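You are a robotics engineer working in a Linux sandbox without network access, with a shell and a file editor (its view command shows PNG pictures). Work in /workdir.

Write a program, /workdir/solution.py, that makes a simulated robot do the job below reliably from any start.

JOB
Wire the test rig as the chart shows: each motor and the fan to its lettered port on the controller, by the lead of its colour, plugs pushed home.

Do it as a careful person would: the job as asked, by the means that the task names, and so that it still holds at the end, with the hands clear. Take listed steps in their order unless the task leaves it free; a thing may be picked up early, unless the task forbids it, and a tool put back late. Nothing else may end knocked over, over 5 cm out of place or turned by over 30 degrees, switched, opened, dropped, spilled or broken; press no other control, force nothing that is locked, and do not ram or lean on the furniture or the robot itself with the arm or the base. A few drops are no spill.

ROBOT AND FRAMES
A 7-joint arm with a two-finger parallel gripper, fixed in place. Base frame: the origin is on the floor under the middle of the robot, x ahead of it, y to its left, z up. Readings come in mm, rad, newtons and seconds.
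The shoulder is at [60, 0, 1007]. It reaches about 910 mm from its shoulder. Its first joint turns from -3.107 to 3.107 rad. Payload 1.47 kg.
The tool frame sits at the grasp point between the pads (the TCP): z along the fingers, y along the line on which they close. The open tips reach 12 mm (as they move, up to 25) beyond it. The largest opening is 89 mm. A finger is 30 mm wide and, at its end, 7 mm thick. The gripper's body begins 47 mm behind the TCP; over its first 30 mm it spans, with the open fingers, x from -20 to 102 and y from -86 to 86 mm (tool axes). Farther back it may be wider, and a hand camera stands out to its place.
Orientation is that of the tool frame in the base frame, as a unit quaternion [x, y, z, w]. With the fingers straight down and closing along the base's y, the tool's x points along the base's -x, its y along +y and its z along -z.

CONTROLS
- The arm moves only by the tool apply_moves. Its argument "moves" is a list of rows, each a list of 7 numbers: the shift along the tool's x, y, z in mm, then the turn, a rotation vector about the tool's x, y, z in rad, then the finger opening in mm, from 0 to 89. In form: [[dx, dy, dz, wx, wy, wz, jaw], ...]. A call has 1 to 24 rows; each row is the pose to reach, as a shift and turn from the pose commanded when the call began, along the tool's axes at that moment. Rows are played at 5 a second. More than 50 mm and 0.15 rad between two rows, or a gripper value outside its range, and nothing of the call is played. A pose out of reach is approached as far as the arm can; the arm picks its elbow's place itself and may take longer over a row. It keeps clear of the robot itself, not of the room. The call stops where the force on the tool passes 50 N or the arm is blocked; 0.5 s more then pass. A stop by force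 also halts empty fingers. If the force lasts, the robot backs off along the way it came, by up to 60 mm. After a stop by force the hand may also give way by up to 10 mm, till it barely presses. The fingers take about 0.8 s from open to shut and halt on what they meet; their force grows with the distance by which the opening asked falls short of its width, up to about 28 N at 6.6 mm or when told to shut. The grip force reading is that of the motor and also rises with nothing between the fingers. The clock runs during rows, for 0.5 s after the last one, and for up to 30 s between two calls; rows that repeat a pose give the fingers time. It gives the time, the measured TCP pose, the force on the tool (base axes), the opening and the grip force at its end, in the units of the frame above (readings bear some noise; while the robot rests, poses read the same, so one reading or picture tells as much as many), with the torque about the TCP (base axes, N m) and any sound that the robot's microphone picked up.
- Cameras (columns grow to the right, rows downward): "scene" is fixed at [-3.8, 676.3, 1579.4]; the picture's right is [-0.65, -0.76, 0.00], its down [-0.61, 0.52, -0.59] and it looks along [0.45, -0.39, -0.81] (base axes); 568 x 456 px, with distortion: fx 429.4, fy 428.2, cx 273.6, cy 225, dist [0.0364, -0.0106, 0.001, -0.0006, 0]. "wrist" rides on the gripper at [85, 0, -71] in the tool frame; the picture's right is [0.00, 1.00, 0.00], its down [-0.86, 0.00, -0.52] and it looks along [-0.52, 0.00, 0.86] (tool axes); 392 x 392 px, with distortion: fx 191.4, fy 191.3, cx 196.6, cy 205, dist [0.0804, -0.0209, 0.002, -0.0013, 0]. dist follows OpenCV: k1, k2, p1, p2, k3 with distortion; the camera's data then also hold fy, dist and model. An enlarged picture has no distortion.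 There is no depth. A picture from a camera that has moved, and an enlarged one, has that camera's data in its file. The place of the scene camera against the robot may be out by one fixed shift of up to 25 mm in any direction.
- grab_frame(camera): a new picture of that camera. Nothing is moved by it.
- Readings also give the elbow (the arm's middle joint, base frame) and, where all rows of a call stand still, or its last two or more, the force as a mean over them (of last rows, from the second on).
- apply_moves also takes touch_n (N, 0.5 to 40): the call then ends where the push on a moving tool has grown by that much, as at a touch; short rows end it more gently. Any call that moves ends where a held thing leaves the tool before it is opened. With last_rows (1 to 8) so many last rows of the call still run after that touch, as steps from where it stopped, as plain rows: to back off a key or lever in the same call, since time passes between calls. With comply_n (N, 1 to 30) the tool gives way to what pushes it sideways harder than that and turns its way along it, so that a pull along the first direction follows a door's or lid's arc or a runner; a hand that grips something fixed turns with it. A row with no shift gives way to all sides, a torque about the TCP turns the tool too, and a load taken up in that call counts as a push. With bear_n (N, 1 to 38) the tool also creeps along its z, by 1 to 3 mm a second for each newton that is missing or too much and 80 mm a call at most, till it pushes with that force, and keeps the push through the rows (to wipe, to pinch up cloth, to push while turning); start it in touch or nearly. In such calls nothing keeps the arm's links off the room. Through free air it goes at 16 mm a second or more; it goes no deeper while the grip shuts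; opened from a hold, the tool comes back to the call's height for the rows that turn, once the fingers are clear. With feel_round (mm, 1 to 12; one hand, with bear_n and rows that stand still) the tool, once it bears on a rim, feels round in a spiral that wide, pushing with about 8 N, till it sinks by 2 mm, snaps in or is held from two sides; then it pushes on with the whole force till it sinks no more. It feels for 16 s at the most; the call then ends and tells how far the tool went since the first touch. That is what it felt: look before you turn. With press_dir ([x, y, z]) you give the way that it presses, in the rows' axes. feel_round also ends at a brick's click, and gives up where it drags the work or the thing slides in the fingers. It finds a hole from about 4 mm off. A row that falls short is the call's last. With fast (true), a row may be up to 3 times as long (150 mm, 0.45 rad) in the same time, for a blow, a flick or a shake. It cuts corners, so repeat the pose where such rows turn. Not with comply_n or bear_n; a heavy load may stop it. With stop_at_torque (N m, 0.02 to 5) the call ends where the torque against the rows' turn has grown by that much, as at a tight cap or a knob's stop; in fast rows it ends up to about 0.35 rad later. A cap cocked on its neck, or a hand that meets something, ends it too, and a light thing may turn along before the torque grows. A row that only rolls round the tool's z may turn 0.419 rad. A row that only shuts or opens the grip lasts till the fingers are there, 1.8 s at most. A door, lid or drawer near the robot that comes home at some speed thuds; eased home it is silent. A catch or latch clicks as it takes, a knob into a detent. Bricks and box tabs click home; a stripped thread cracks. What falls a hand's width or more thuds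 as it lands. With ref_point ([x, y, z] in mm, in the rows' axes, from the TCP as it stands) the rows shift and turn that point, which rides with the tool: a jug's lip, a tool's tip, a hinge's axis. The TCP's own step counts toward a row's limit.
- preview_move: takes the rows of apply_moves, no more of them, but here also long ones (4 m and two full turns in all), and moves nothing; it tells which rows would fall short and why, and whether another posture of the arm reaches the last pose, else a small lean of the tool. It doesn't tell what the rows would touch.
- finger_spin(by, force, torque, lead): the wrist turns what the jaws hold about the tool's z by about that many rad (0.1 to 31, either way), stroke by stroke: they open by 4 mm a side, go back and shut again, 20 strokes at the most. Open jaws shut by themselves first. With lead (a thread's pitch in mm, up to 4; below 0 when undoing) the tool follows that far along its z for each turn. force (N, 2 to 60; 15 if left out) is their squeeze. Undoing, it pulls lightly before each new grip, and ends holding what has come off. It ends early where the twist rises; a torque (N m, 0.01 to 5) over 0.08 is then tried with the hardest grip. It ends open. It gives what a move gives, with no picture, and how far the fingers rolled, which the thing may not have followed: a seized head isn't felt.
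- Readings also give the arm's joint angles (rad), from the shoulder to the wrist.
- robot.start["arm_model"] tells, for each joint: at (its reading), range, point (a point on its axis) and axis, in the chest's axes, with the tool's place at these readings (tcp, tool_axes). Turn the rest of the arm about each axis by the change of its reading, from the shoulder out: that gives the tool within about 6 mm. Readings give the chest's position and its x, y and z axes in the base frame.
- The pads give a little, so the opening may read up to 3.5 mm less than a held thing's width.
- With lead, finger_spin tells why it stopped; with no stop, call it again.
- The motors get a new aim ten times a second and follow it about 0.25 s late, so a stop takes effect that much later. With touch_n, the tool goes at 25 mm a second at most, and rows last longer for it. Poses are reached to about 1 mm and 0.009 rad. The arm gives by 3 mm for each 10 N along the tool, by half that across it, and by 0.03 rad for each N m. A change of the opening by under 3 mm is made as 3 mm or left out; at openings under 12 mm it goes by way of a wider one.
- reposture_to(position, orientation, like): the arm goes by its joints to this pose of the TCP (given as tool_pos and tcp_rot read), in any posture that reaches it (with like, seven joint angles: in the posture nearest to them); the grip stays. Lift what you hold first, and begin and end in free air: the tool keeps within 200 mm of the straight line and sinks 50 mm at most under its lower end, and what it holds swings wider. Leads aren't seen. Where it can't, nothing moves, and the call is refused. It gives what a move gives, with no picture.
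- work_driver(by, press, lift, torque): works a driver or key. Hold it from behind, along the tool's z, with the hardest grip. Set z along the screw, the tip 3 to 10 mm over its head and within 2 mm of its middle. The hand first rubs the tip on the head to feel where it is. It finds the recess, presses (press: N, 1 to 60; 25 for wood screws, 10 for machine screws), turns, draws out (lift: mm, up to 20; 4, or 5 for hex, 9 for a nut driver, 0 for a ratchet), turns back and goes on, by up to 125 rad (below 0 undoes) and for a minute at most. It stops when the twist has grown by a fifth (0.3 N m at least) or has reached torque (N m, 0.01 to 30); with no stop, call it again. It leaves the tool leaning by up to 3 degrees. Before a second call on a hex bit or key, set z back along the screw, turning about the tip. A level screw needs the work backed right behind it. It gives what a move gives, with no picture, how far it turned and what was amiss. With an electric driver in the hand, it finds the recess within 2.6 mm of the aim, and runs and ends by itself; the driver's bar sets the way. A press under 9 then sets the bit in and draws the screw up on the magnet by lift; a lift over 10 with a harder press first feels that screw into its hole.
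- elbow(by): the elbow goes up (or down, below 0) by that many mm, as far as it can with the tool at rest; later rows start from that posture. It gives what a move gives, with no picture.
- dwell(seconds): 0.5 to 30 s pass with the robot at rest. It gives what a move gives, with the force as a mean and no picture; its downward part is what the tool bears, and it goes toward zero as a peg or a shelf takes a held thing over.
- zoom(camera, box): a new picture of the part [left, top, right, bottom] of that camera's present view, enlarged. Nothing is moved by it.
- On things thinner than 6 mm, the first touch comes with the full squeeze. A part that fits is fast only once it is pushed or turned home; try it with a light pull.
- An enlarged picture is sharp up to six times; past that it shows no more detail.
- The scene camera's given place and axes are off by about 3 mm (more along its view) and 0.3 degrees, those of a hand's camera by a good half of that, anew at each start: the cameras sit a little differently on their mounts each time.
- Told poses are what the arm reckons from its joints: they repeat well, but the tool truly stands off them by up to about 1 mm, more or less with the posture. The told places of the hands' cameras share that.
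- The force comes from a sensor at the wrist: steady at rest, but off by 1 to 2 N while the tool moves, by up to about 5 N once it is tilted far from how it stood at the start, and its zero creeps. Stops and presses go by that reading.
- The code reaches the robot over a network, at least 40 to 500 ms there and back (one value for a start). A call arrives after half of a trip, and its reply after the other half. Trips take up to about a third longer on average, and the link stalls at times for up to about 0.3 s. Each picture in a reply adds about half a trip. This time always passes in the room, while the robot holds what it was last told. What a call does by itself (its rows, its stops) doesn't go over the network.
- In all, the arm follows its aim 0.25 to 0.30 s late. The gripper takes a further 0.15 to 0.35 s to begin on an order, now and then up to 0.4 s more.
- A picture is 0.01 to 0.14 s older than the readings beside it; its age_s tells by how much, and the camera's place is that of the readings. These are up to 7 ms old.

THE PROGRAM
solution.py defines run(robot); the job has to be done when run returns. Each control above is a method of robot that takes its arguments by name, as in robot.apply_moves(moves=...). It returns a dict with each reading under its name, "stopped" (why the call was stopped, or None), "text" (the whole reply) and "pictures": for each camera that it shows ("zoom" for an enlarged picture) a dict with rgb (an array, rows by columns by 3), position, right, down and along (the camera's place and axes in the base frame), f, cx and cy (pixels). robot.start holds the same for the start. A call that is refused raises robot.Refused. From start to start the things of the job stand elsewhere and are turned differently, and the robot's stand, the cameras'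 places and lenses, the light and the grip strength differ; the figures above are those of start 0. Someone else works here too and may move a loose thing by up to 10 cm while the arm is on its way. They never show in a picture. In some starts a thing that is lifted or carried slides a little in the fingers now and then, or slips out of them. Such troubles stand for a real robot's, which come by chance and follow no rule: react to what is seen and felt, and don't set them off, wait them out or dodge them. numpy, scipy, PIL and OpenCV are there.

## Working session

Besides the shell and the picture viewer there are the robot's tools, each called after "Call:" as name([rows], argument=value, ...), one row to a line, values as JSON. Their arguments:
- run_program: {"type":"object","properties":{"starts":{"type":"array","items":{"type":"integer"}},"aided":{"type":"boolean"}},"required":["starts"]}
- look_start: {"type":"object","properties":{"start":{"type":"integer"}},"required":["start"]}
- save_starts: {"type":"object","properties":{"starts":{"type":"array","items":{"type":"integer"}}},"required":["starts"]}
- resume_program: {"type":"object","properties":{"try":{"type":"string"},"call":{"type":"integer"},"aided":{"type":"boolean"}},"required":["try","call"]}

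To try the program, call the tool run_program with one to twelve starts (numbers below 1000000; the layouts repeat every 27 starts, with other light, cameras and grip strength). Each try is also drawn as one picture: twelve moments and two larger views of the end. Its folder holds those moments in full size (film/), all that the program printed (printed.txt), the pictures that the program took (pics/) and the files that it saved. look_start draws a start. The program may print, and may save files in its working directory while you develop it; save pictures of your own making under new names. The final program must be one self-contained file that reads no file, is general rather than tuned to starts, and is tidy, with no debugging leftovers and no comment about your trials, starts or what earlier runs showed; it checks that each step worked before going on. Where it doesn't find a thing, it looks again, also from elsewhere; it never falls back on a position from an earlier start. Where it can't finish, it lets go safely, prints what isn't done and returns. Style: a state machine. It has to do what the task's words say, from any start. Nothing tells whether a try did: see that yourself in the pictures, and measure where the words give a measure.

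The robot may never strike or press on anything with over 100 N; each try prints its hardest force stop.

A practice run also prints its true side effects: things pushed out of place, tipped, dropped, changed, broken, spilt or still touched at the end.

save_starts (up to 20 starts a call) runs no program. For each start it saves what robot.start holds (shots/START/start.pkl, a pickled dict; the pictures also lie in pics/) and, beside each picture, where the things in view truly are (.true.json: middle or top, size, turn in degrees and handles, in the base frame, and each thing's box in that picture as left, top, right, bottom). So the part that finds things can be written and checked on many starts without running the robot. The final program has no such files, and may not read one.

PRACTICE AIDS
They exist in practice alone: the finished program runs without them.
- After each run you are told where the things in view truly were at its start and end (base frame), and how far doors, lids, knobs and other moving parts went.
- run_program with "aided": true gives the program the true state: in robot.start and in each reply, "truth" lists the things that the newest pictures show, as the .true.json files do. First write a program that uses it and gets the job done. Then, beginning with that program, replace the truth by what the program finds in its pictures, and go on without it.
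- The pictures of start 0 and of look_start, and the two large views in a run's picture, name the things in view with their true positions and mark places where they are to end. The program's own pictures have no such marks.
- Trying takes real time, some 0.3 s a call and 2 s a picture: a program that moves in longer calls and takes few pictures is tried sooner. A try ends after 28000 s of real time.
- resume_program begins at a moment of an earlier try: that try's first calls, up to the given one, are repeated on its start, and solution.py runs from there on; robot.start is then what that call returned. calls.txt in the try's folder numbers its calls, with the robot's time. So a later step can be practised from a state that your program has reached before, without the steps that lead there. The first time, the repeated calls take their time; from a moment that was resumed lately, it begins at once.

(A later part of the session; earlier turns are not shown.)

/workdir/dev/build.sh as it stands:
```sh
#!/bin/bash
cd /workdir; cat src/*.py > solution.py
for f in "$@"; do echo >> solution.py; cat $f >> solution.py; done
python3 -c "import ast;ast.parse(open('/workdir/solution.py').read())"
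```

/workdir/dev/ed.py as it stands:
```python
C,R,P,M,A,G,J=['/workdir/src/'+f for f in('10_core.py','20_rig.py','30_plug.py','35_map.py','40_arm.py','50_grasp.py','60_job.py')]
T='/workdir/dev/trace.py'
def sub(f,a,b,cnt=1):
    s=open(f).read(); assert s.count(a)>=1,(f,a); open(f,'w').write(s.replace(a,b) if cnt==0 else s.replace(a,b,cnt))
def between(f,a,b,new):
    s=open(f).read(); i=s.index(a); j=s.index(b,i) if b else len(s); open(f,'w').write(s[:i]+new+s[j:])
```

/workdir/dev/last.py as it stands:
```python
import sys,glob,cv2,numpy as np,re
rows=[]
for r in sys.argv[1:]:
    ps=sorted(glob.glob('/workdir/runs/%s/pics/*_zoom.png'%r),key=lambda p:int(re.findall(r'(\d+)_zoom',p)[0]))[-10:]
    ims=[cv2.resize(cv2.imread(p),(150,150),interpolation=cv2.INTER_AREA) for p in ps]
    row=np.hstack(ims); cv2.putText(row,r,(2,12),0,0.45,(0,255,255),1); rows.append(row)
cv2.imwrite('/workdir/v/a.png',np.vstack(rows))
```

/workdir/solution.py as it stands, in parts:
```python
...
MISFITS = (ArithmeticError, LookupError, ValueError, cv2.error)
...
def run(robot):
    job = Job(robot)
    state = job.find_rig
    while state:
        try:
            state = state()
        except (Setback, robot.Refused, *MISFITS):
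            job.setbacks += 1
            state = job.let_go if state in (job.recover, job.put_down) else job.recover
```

View /workdir/v/a.png

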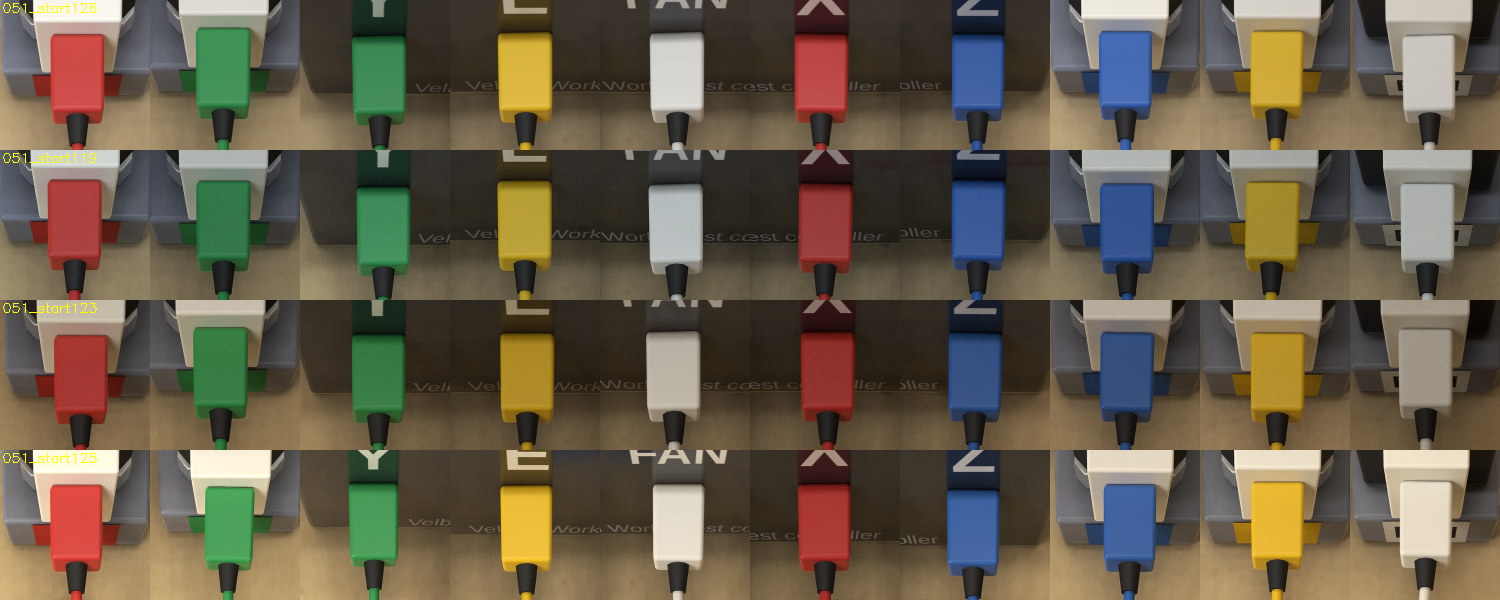

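Call:
run_program(starts=[130,185,132,133,134,135,136,137,138,139,140,142])

```text
start 130: the program ran to its end; ended at 750 s after 512 calls; force stops 0; side effects: none; picture: runs/052_start130/film.png
truly, at the start (base frame, mm): red lead middle [382.0, 319.0, 742.0]; red plug middle [224.0, 522.0, 746.0], turned 38.0 degrees; red plug middle [539.0, 117.0, 746.0], turned -142.0 degrees; green lead middle [217.0, 453.0, 743.0]; green plug middle [146.0, 618.0, 746.0], turned 23.0 degrees; green plug middle [288.0, 289.0, 746.0], turned -157.0 degrees; blue lead middle [636.0, 81.0, 743.0]; blue plug middle [511.0, 209.0, 746.0], turned 45.0 degrees; blue plug middle [762.0, -46.0, 746.0], turned -135.0 degrees; yellow lead middle [575.0, 395.0, 743.0]; yellow plug middle [380.0, 561.0, 746.0], turned 50.0 degrees; yellow plug middle [771.0, 229.0, 746.0], turned -130.0 degrees; white lead middle [553.0, 466.0, 742.0]; white plug middle [328.0, 636.0, 746.0], turned 53.0 degrees; white plug middle [777.0, 295.0, 746.0], turned -127.0 degrees
truly, at the end (base frame, mm): red lead middle [295.0, 343.0, 754.0]; red plug middle [260.0, 529.0, 780.0], turned -45.0 degrees; red plug middle [483.0, 306.0, 780.0], turned -45.0 degrees; green lead middle [296.0, 366.0, 762.0]; green plug middle [320.0, 469.0, 780.0], turned -46.0 degrees; green plug middle [398.0, 391.0, 780.0], turned -44.0 degrees; blue lead middle [488.0, 170.0, 762.0]; blue plug middle [511.0, 278.0, 780.0], turned -45.0 degrees; blue plug middle [589.0, 200.0, 780.0], turned -44.0 degrees; yellow lead middle [465.0, 174.0, 756.0]; yellow plug middle [649.0, 140.0, 781.0], turned -45.0 degrees; yellow plug middle [426.0, 363.0, 780.0], turned -45.0 degrees; white lead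 middle [497.0, 143.0, 759.0]; white plug middle [455.0, 335.0, 780.0], turned -45.0 degrees; white plug middle [713.0, 77.0, 780.0], turned -45.0 degrees

start 185: the program ran to its end; ended at 1154 s after 725 calls; force stops 0; side effects: none; picture: runs/052_start185/film.png
truly, at the start (base frame, mm): red lead middle [307.0, 341.0, 743.0]; red plug middle [108.0, 503.0, 746.0], turned 50.0 degrees; red plug middle [508.0, 182.0, 746.0], turned -128.0 degrees; green lead middle [158.0, 459.0, 743.0]; green plug middle [4.0, 550.0, 746.0], turned 59.0 degrees; green plug middle [312.0, 367.0, 746.0], turned -121.0 degrees; blue lead middle [533.0, 109.0, 743.0]; blue plug middle [408.0, 237.0, 746.0], turned 46.0 degrees; blue plug middle [652.0, -25.0, 746.0], turned -141.0 degrees; yellow lead middle [539.0, 398.0, 743.0]; yellow plug middle [346.0, 567.0, 746.0], turned 49.0 degrees; yellow plug middle [732.0, 229.0, 746.0], turned -131.0 degrees; white lead middle [603.0, 407.0, 744.0]; white plug middle [424.0, 623.0, 747.0], turned 47.0 degrees; white plug middle [786.0, 194.0, 746.0], turned -139.0 degrees
truly, at the end (base frame, mm): red lead middle [279.0, 305.0, 751.0]; red plug middle [448.0, 271.0, 780.0], turned -45.0 degrees; red plug middle [225.0, 493.0, 780.0], turned -45.0 degrees; green lead middle [262.0, 327.0, 777.0]; green plug middle [284.0, 434.0, 780.0], turned -48.0 degrees; green plug middle [363.0, 355.0, 780.0], turned -43.0 degrees; blue lead middle [455.0, 138.0, 758.0]; blue plug middle [554.0, 165.0, 780.0], turned -44.0 degrees; blue plug middle [476.0, 242.0, 780.0], turned -45.0 degrees; yellow lead middle [423.0, 146.0, 755.0]; yellow plug middle [391.0, 327.0, 780.0], turned -44.0 degrees; yellow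 plug middle [613.0, 105.0, 780.0], turned -46.0 degrees; white lead middle [527.0, 120.0, 779.0]; white plug middle [678.0, 41.0, 780.0], turned -45.0 degrees; white plug middle [420.0, 299.0, 780.0], turned -45.0 degrees

start 132: the program ran to its end; ended at 692 s after 446 calls; force stops 0; side effects: none; picture: runs/052_start132/film.png
truly, at the start (base frame, mm): red lead middle [471.0, 243.0, 742.0]; red plug middle [271.0, 403.0, 746.0], turned 51.0 degrees; red plug middle [672.0, 83.0, 746.0], turned -129.0 degrees; green lead middle [316.0, 399.0, 743.0]; green plug middle [182.0, 518.0, 746.0], turned 48.0 degrees; green plug middle [448.0, 279.0, 746.0], turned -132.0 degrees; blue lead middle [491.0, 128.0, 743.0]; blue plug middle [341.0, 226.0, 746.0], turned 57.0 degrees; blue plug middle [641.0, 31.0, 746.0], turned -123.0 degrees; yellow lead middle [586.0, 375.0, 743.0]; yellow plug middle [408.0, 559.0, 746.0], turned 44.0 degrees; yellow plug middle [765.0, 191.0, 746.0], turned -136.0 degrees; white lead middle [526.0, 497.0, 742.0]; white plug middle [316.0, 685.0, 746.0], turned 48.0 degrees; white plug middle [736.0, 309.0, 746.0], turned -132.0 degrees; folded green t-shirt middle [58.0, 751.0, 771.0], turned -44.0 degrees
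truly, at the end (base frame, mm): red lead middle [356.0, 301.0, 754.0]; red plug middle [518.0, 271.0, 780.0], turned -45.0 degrees; blue lead middle [510.0, 155.0, 760.0]; blue plug middle [546.0, 243.0, 780.0], turned -48.0 degrees; blue plug middle [624.0, 165.0, 780.0], turned -45.0 degrees; yellow lead middle [496.0, 145.0, 755.0]; yellow plug middle [684.0, 104.0, 781.0], turned -45.0 degrees; white lead middle [535.0, 106.0, 754.0]; white plug middle [748.0, 41.0, 780.0], turned -45.0 degrees

start 133: the program ran to its end; ended at 1135 s after 579 calls; force stops 0; side effects: none; picture: runs/052_start133/film.png
truly, at the start (base frame, mm): red lead middle [493.0, -62.0, 743.0]; red plug middle [475.0, 194.0, 746.0], turned 2.0 degrees; red plug middle [519.0, -317.0, 750.0], turned -172.0 degrees; green lead middle [529.0, 237.0, 744.0]; green plug middle [595.0, 403.0, 746.0], turned -20.0 degrees; green plug middle [449.0, 78.0, 747.0], turned 151.0 degrees; blue lead middle [525.0, -333.0, 743.0]; blue plug middle [468.0, -163.0, 746.0], turned 18.0 degrees; blue plug middle [579.0, -504.0, 746.0], turned -162.0 degrees; yellow lead middle [768.0, 4.0, 743.0]; yellow plug middle [800.0, 258.0, 746.0], turned -7.0 degrees; yellow plug middle [736.0, -251.0, 746.0], turned 173.0 degrees; white lead middle [827.0, -37.0, 742.0]; white plug middle [872.0, 242.0, 746.0], turned -9.0 degrees; white plug middle [782.0, -315.0, 746.0], turned 171.0 degrees
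truly, at the end (base frame, mm): red lead middle [505.0, 71.0, 754.0]; red plug middle [608.0, 240.0, 780.0], turned -89.0 degrees; red plug middle [608.0, -75.0, 780.0], turned -89.0 degrees; green lead middle [518.0, 99.0, 762.0]; green plug middle [608.0, 156.0, 780.0], turned -91.0 degrees; green plug middle [607.0, 45.0, 780.0], turned -89.0 degrees; blue lead middle [528.0, -137.0, 762.0]; blue plug middle [608.0, -115.0, 780.0], turned -91.0 degrees; blue plug middle [608.0, -225.0, 780.0], turned -91.0 degrees; yellow lead middle [502.0, -156.0, 754.0]; yellow plug middle [608.0, -310.0, 780.0], turned -90.0 degrees; yellow plug middle [608.0, 5.0, 780.0], turned -90.0 degrees; white lead middle [502.0, -209.0, 752.0]; white plug middle [608.0, -35.0, 780.0], turned -90.0 degrees; white plug middle [609.0, -400.0, 780.0], turned -90.0 degrees

start 134: the program ran to its end; ended at 704 s after 448 calls; force stops 0; side effects: none; picture: runs/052_start134/film.png
truly, at the start (base frame, mm): red lead middle [381.0, -126.0, 742.0]; red plug middle [405.0, 129.0, 746.0], turned -5.0 degrees; red plug middle [357.0, -382.0, 746.0], turned 175.0 degrees; green lead middle [360.0, 39.0, 743.0]; green plug middle [364.0, 218.0, 746.0], turned -1.0 degrees; green plug middle [356.0, -140.0, 746.0], turned 179.0 degrees; blue lead middle [475.0, -458.0, 743.0]; blue plug middle [492.0, -280.0, 746.0], turned -5.0 degrees; blue plug middle [458.0, -637.0, 746.0], turned 175.0 degrees; yellow lead middle [707.0, -199.0, 743.0]; yellow plug middle [733.0, 56.0, 746.0], turned -6.0 degrees; yellow plug middle [674.0, -454.0, 746.0], turned 170.0 degrees; white lead middle [696.0, -108.0, 742.0]; white plug middle [712.0, 174.0, 746.0], turned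 -3.0 degrees; white plug middle [673.0, -389.0, 746.0], turned 173.0 degrees
truly, at the end (base frame, mm): red lead middle [401.0, -66.0, 755.0]; red plug middle [508.0, 90.0, 780.0], turned -90.0 degrees; red plug middle [508.0, -225.0, 780.0], turned -90.0 degrees; green lead middle [418.0, -51.0, 763.0]; green plug middle [508.0, 5.0, 780.0], turned -90.0 degrees; green plug middle [508.0, -105.0, 780.0], turned -90.0 degrees; blue lead middle [419.0, -321.0, 760.0]; blue plug middle [508.0, -375.0, 781.0], turned -90.0 degrees; blue plug middle [508.0, -264.0, 780.0], turned -90.0 degrees; yellow lead middle [404.0, -299.0, 755.0]; yellow plug middle [508.0, -145.0, 780.0], turned -90.0 degrees; yellow plug middle [508.0, -460.0, 780.0], turned -90.0 degrees; white lead middle [403.0, -351.0, 756.0]; white plug middle [508.0, -185.0, 780.0], turned -90.0 degrees; white plug middle [508.0, -550.0, 781.0], turned -90.0 degrees

start 135: the program ran to its end; ended at 763 s after 476 calls; force stops 0; side effects: none; picture: runs/052_start135/film.png
truly, at the start (base frame, mm): red lead middle [351.0, 368.0, 742.0]; red plug middle [162.0, 541.0, 746.0], turned 47.0 degrees; red plug middle [540.0, 194.0, 746.0], turned -133.0 degrees; green lead middle [346.0, 426.0, 743.0]; green plug middle [230.0, 563.0, 746.0], turned 40.0 degrees; green plug middle [461.0, 290.0, 746.0], turned -140.0 degrees; blue lead middle [517.0, 125.0, 743.0]; blue plug middle [388.0, 249.0, 746.0], turned 46.0 degrees; blue plug middle [646.0, 1.0, 746.0], turned -134.0 degrees; yellow lead middle [597.0, 372.0, 743.0]; yellow plug middle [406.0, 542.0, 746.0], turned 48.0 degrees; yellow plug middle [790.0, 202.0, 746.0], turned -130.0 degrees; white lead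 middle [547.0, 472.0, 742.0]; white plug middle [356.0, 680.0, 746.0], turned 42.0 degrees; white plug middle [737.0, 264.0, 746.0], turned -136.0 degrees
truly, at the end (base frame, mm): red lead middle [329.0, 311.0, 755.0]; red plug middle [518.0, 271.0, 780.0], turned -45.0 degrees; red plug middle [295.0, 494.0, 781.0], turned -45.0 degrees; green lead middle [332.0, 327.0, 760.0]; green plug middle [433.0, 356.0, 780.0], turned -45.0 degrees; green plug middle [355.0, 434.0, 780.0], turned -45.0 degrees; blue lead middle [522.0, 135.0, 762.0]; blue plug middle [546.0, 243.0, 780.0], turned -45.0 degrees; blue plug middle [624.0, 165.0, 780.0], turned -45.0 degrees; yellow lead middle [494.0, 147.0, 757.0]; yellow plug middle [462.0, 327.0, 780.0], turned -44.0 degrees; yellow plug middle [684.0, 105.0, 780.0], turned -45.0 degrees; white lead middle [538.0, 93.0, 755.0]; white plug middle [748.0, 41.0, 781.0], turned -45.0 degrees; white plug middle [490.0, 299.0, 780.0], turned -45.0 degrees

start 136: the program ran to its end; ended at 739 s after 454 calls; force stops 0; side effects: none; picture: runs/052_start136/film.png
truly, at the start (base frame, mm): red lead middle [440.0, 248.0, 743.0]; red plug middle [251.0, 420.0, 746.0], turned 48.0 degrees; red plug middle [633.0, 78.0, 746.0], turned -130.0 degrees; green lead middle [294.0, 425.0, 743.0]; green plug middle [151.0, 532.0, 746.0], turned 53.0 degrees; green plug middle [437.0, 317.0, 746.0], turned -127.0 degrees; blue lead middle [573.0, 91.0, 743.0]; blue plug middle [413.0, 170.0, 746.0], turned 64.0 degrees; blue plug middle [735.0, 15.0, 746.0], turned -115.0 degrees; yellow lead middle [570.0, 401.0, 743.0]; yellow plug middle [378.0, 571.0, 746.0], turned 49.0 degrees; yellow plug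 middle [762.0, 232.0, 746.0], turned -131.0 degrees; white lead middle [662.0, 392.0, 742.0]; white plug middle [464.0, 593.0, 746.0], turned 44.0 degrees; white plug middle [859.0, 190.0, 746.0], turned -136.0 degrees
truly, at the end (base frame, mm): red lead middle [357.0, 301.0, 754.0]; red plug middle [518.0, 271.0, 780.0], turned -45.0 degrees; green lead middle [330.0, 329.0, 761.0]; green plug middle [434.0, 355.0, 780.0], turned -45.0 degrees; blue lead middle [511.0, 155.0, 760.0]; blue plug middle [546.0, 242.0, 780.0], turned -46.0 degrees; blue plug middle [624.0, 165.0, 780.0], turned -45.0 degrees; yellow lead middle [506.0, 136.0, 754.0]; yellow plug middle [684.0, 105.0, 781.0], turned -47.0 degrees; yellow plug middle [462.0, 327.0, 780.0], turned -45.0 degrees; white lead middle [534.0, 105.0, 757.0]; white plug middle [490.0, 299.0, 780.0], turned -45.0 degrees; white plug middle [748.0, 41.0, 781.0], turned -45.0 degrees

start 137: the program ran to its end; ended at 765 s after 496 calls; force stops 0; side effects: none; picture: runs/052_start137/film.png
truly, at the start (base frame, mm): red lead middle [329.0, 228.0, 742.0]; red plug middle [127.0, 386.0, 746.0], turned 52.0 degrees; red plug middle [530.0, 70.0, 746.0], turned -128.0 degrees; green lead middle [123.0, 435.0, 743.0]; green plug middle [-5.0, 560.0, 746.0], turned 46.0 degrees; green plug middle [251.0, 309.0, 746.0], turned -134.0 degrees; blue lead middle [505.0, 143.0, 743.0]; blue plug middle [388.0, 278.0, 746.0], turned 41.0 degrees; blue plug middle [623.0, 8.0, 746.0], turned -139.0 degrees; yellow lead middle [474.0, 442.0, 743.0]; yellow plug middle [288.0, 619.0, 746.0], turned 46.0 degrees; yellow plug middle [660.0, 265.0, 746.0], turned -134.0 degrees; white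 lead middle [539.0, 427.0, 742.0]; white plug middle [335.0, 622.0, 746.0], turned 46.0 degrees; white plug middle [743.0, 232.0, 746.0], turned -134.0 degrees
truly, at the end (base frame, mm): red lead middle [233.0, 337.0, 754.0]; red plug middle [190.0, 529.0, 780.0], turned -44.0 degrees; red plug middle [412.0, 306.0, 780.0], turned -45.0 degrees; green lead middle [226.0, 366.0, 761.0]; green plug middle [249.0, 469.0, 780.0], turned -45.0 degrees; green plug middle [327.0, 391.0, 780.0], turned -44.0 degrees; blue lead middle [402.0, 207.0, 759.0]; blue plug middle [440.0, 278.0, 780.0], turned -45.0 degrees; blue plug middle [518.0, 200.0, 780.0], turned -46.0 degrees; yellow lead middle [395.0, 173.0, 754.0]; yellow plug middle [579.0, 140.0, 780.0], turned -45.0 degrees; yellow plug middle [356.0, 362.0, 780.0], turned -45.0 degrees; white lead middle [431.0, 134.0, 755.0]; white plug middle [384.0, 335.0, 780.0], turned -45.0 degrees; white plug middle [642.0, 77.0, 780.0], turned -45.0 degrees

start 138: the program ran to its end; ended at 846 s after 527 calls; force stops 0; side effects: none; picture: runs/052_start138/film.png
truly, at the start (base frame, mm): red lead middle [439.0, 274.0, 742.0]; red plug middle [278.0, 474.0, 746.0], turned 40.0 degrees; red plug middle [606.0, 79.0, 746.0], turned -138.0 degrees; green lead middle [352.0, 335.0, 744.0]; green plug middle [206.0, 439.0, 746.0], turned 55.0 degrees; green plug middle [498.0, 233.0, 747.0], turned -122.0 degrees; blue lead middle [518.0, 134.0, 743.0]; blue plug middle [394.0, 263.0, 746.0], turned 44.0 degrees; blue plug middle [643.0, 6.0, 746.0], turned -136.0 degrees; yellow lead middle [660.0, 321.0, 743.0]; yellow plug middle [462.0, 485.0, 746.0], turned 52.0 degrees; yellow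 plug middle [853.0, 152.0, 746.0], turned -132.0 degrees; white lead middle [477.0, 495.0, 742.0]; white plug middle [292.0, 707.0, 746.0], turned 41.0 degrees; white plug middle [663.0, 284.0, 746.0], turned -139.0 degrees
truly, at the end (base frame, mm): red lead middle [358.0, 302.0, 754.0]; red plug middle [296.0, 493.0, 780.0], turned -44.0 degrees; red plug middle [518.0, 271.0, 780.0], turned -45.0 degrees; green lead middle [331.0, 328.0, 761.0]; green plug middle [433.0, 355.0, 781.0], turned -45.0 degrees; green plug middle [355.0, 433.0, 780.0], turned -45.0 degrees; blue lead middle [511.0, 154.0, 760.0]; blue plug middle [546.0, 243.0, 780.0], turned -47.0 degrees; blue plug middle [624.0, 165.0, 780.0], turned -45.0 degrees; yellow lead middle [495.0, 147.0, 755.0]; yellow plug middle [462.0, 327.0, 780.0], turned -44.0 degrees; yellow plug middle [684.0, 105.0, 780.0], turned -45.0 degrees; white lead middle [536.0, 104.0, 754.0]; white plug middle [490.0, 299.0, 780.0], turned -44.0 degrees; white plug middle [748.0, 41.0, 780.0], turned -45.0 degrees

start 139: the program ran to its end; ended at 786 s after 549 calls; force stops 0; side effects: none; picture: runs/052_start139/film.png
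truly, at the start (base frame, mm): red lead middle [574.0, 74.0, 742.0]; red plug middle [583.0, 331.0, 746.0], turned -2.0 degrees; red plug middle [566.0, -182.0, 746.0], turned 176.0 degrees; green lead middle [468.0, 200.0, 743.0]; green plug middle [472.0, 379.0, 746.0], turned -1.0 degrees; green plug middle [463.0, 21.0, 746.0], turned 179.0 degrees; blue lead middle [529.0, -298.0, 743.0]; blue plug middle [524.0, -120.0, 746.0], turned 8.0 degrees; yellow lead middle [761.0, -56.0, 743.0]; yellow plug middle [751.0, 200.0, 746.0], turned 2.0 degrees; yellow plug middle [772.0, -313.0, 746.0], turned -178.0 degrees; white lead middle [794.0, 76.0, 742.0]; white plug middle [740.0, 353.0, 746.0], turned 11.0 degrees; white plug middle [848.0, -201.0, 746.0], turned -169.0 degrees
truly, at the end (base frame, mm): red lead middle [501.0, 83.0, 754.0]; red plug middle [608.0, 240.0, 780.0], turned -89.0 degrees; red plug middle [608.0, -75.0, 779.0], turned -90.0 degrees; green lead middle [518.0, 99.0, 763.0]; green plug middle [608.0, 155.0, 780.0], turned -91.0 degrees; green plug middle [608.0, 45.0, 780.0], turned -89.0 degrees; blue lead middle [515.0, -172.0, 762.0]; blue plug middle [608.0, -115.0, 780.0], turned -90.0 degrees; blue plug middle [608.0, -225.0, 780.0], turned -90.0 degrees; yellow lead middle [503.0, -145.0, 758.0]; yellow plug middle [608.0, 5.0, 781.0], turned -89.0 degrees; yellow plug middle [608.0, -310.0, 780.0], turned -90.0 degrees; white lead middle [499.0, -208.0, 756.0]; white plug middle [608.0, -35.0, 780.0], turned -90.0 degrees; white plug middle [608.0, -400.0, 781.0], turned -90.0 degrees

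start 140: the program ran to its end; ended at 663 s after 456 calls; force stops 0; side effects: none; picture: runs/052_start140/film.png
truly, at the start (base frame, mm): red lead middle [398.0, 202.0, 743.0]; red plug middle [179.0, 335.0, 746.0], turned 59.0 degrees; red plug middle [616.0, 67.0, 746.0], turned -121.0 degrees; green lead middle [172.0, 355.0, 743.0]; green plug middle [44.0, 480.0, 746.0], turned 45.0 degrees; green plug middle [299.0, 229.0, 746.0], turned -135.0 degrees; blue lead middle [488.0, 16.0, 743.0]; blue plug middle [355.0, 137.0, 746.0], turned 48.0 degrees; blue plug middle [621.0, -103.0, 746.0], turned -132.0 degrees; yellow lead middle [578.0, 355.0, 743.0]; yellow plug middle [381.0, 520.0, 748.0], turned 51.0 degrees; yellow plug middle [773.0, 188.0, 746.0], turned -130.0 degrees; white lead middle [492.0, 408.0, 742.0]; white plug middle [310.0, 623.0, 746.0], turned 40.0 degrees; white plug middle [675.0, 193.0, 746.0], turned -140.0 degrees
truly, at the end (base frame, mm): red lead middle [285.0, 300.0, 756.0]; red plug middle [225.0, 493.0, 780.0], turned -44.0 degrees; green lead middle [256.0, 338.0, 762.0]; green plug middle [285.0, 433.0, 780.0], turned -45.0 degrees; green plug middle [363.0, 356.0, 780.0], turned -45.0 degrees; blue lead middle [440.0, 156.0, 760.0]; blue plug middle [476.0, 243.0, 780.0], turned -46.0 degrees; blue plug middle [554.0, 165.0, 780.0], turned -45.0 degrees; yellow lead middle [433.0, 137.0, 754.0]; yellow plug middle [614.0, 105.0, 780.0], turned -45.0 degrees; yellow plug middle [391.0, 327.0, 780.0], turned -45.0 degrees; white lead middle [464.0, 102.0, 756.0]; white plug middle [678.0, 41.0, 780.0], turned -45.0 degrees

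start 142: the program ran to its end; ended at 674 s after 476 calls; force stops 0; side effects: none; picture: runs/052_start142/film.png
truly, at the start (base frame, mm): red lead middle [475.0, -91.0, 742.0]; red plug middle [487.0, 165.0, 746.0], turned -3.0 degrees; red plug middle [463.0, -347.0, 746.0], turned 177.0 degrees; green lead middle [402.0, 9.0, 743.0]; green plug middle [395.0, 188.0, 746.0], turned 2.0 degrees; green plug middle [409.0, -170.0, 746.0], turned -178.0 degrees; blue lead middle [388.0, -334.0, 743.0]; blue plug middle [354.0, -158.0, 746.0], turned 11.0 degrees; blue plug middle [423.0, -510.0, 746.0], turned -169.0 degrees; yellow lead middle [625.0, -198.0, 743.0]; yellow plug middle [627.0, 58.0, 746.0], turned 0.0 degrees; yellow plug middle [623.0, -455.0, 746.0], turned 180.0 degrees; white lead middle [693.0, -171.0, 742.0]; white plug middle [703.0, 111.0, 746.0], turned -2.0 degrees; white plug middle [682.0, -453.0, 746.0], turned 178.0 degrees
truly, at the end (base frame, mm): red lead middle [418.0, -82.0, 755.0]; red plug middle [508.0, 90.0, 780.0], turned -90.0 degrees; red plug middle [508.0, -225.0, 780.0], turned -90.0 degrees; green lead middle [417.0, -51.0, 764.0]; green plug middle [508.0, 5.0, 781.0], turned -90.0 degrees; green plug middle [508.0, -105.0, 780.0], turned -89.0 degrees; blue lead middle [422.0, -299.0, 761.0]; blue plug middle [508.0, -264.0, 780.0], turned -92.0 degrees; blue plug middle [508.0, -375.0, 780.0], turned -90.0 degrees; yellow lead middle [404.0, -293.0, 754.0]; yellow plug middle [508.0, -145.0, 780.0], turned -89.0 degrees; yellow plug middle [508.0, -459.0, 780.0], turned -92.0 degrees; white lead middle [404.0, -354.0, 754.0]; white plug middle [508.0, -185.0, 780.0], turned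 -90.0 degrees; white plug middle [509.0, -550.0, 780.0], turned -90.0 degrees
```

```bash
cd /workdir && cat runs/052_*/printed.txt; python3 dev/last.py 052_start132 052_start136 052_start140 052_start185 052_start133
```

```text
(no output)
```

View /workdir/v/a.png

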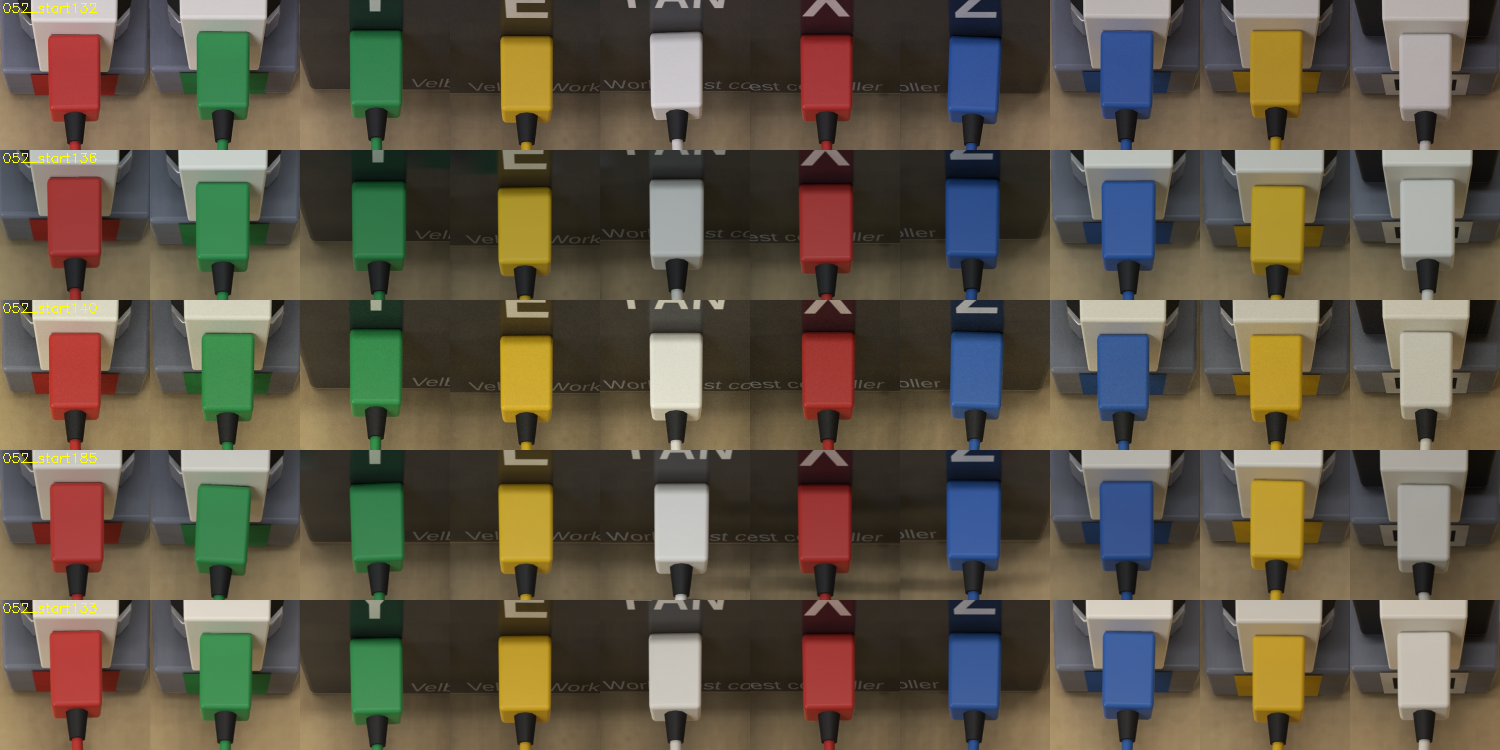

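View /workdir/runs/052_start185/film.png

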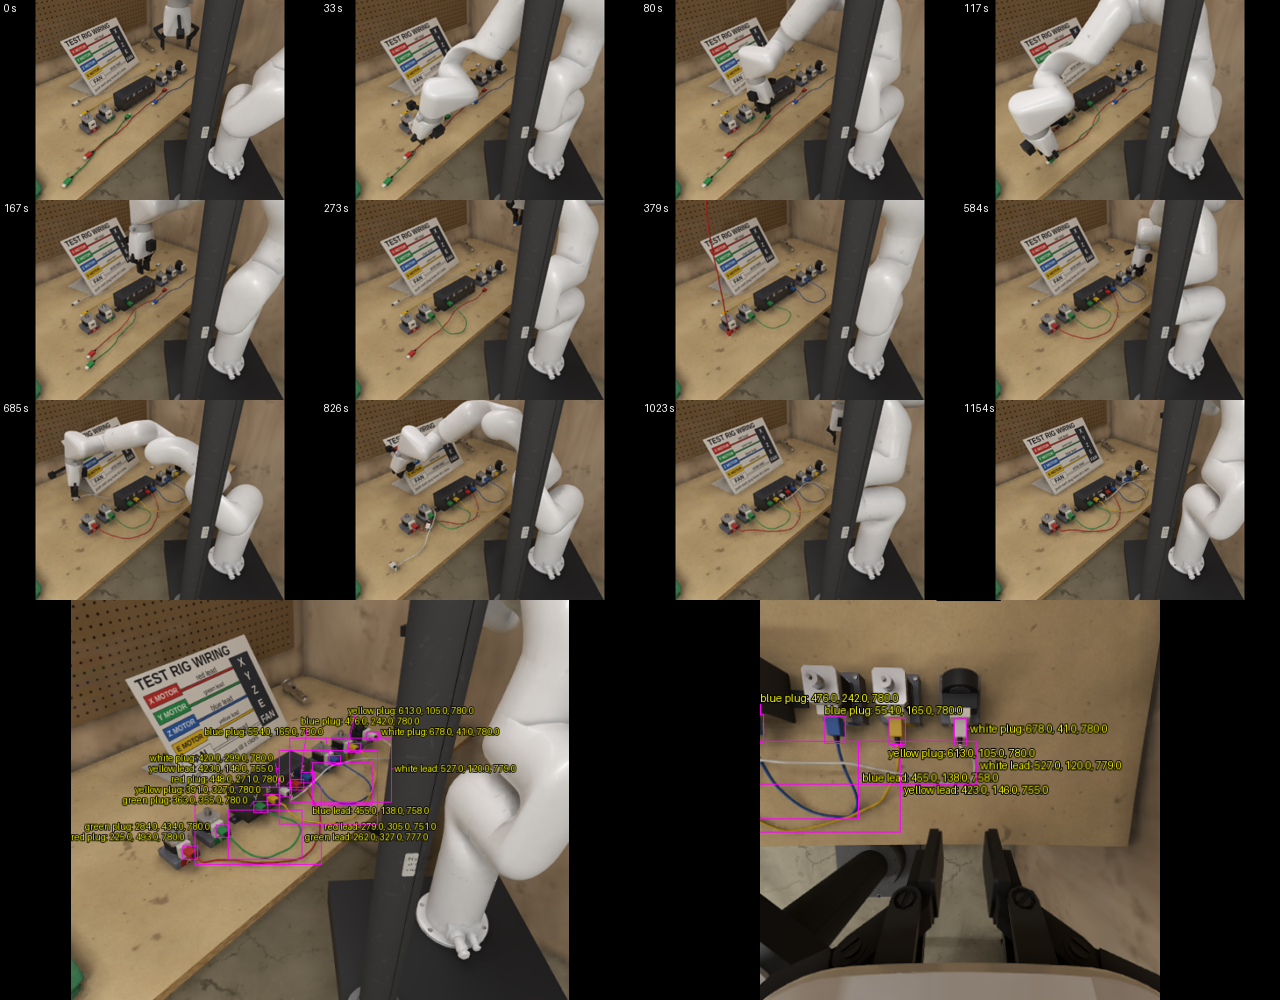

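```bash
cd /workdir && cat > /tmp/e.py <<'EOF'
exec(open('/workdir/dev/ed.py').read())
sub(J,'''        except (Setback, robot.Refused, *MISFITS):
            job.setbacks += 1''','''        except (Setback, robot.Refused, *MISFITS) as trouble:
            print(f"Setback in {state.__name__}: {trouble}")
            job.setbacks += 1''')
EOF
python3 /tmp/e.py && dev/build.sh && tail -14 solution.py && md5sum solution.py && cp solution.py /tmp/final_a.py
```

```text
        if "snap" not in arm.reply["text"]:
            arm.move(shifted(home, apply(arm.measured, nose) - apply(home, nose)))


def run(robot):
    job = Job(robot)
    state = job.find_rig
    while state:
        try:
            state = state()
        except (Setback, robot.Refused, *MISFITS) as trouble:
            print(f"Setback in {state.__name__}: {trouble}")
            job.setbacks += 1
            state = job.let_go if state in (job.recover, job.put_down) else job.recover
491e693cf62bbc628de75e1a98b2c3e8  solution.py
```

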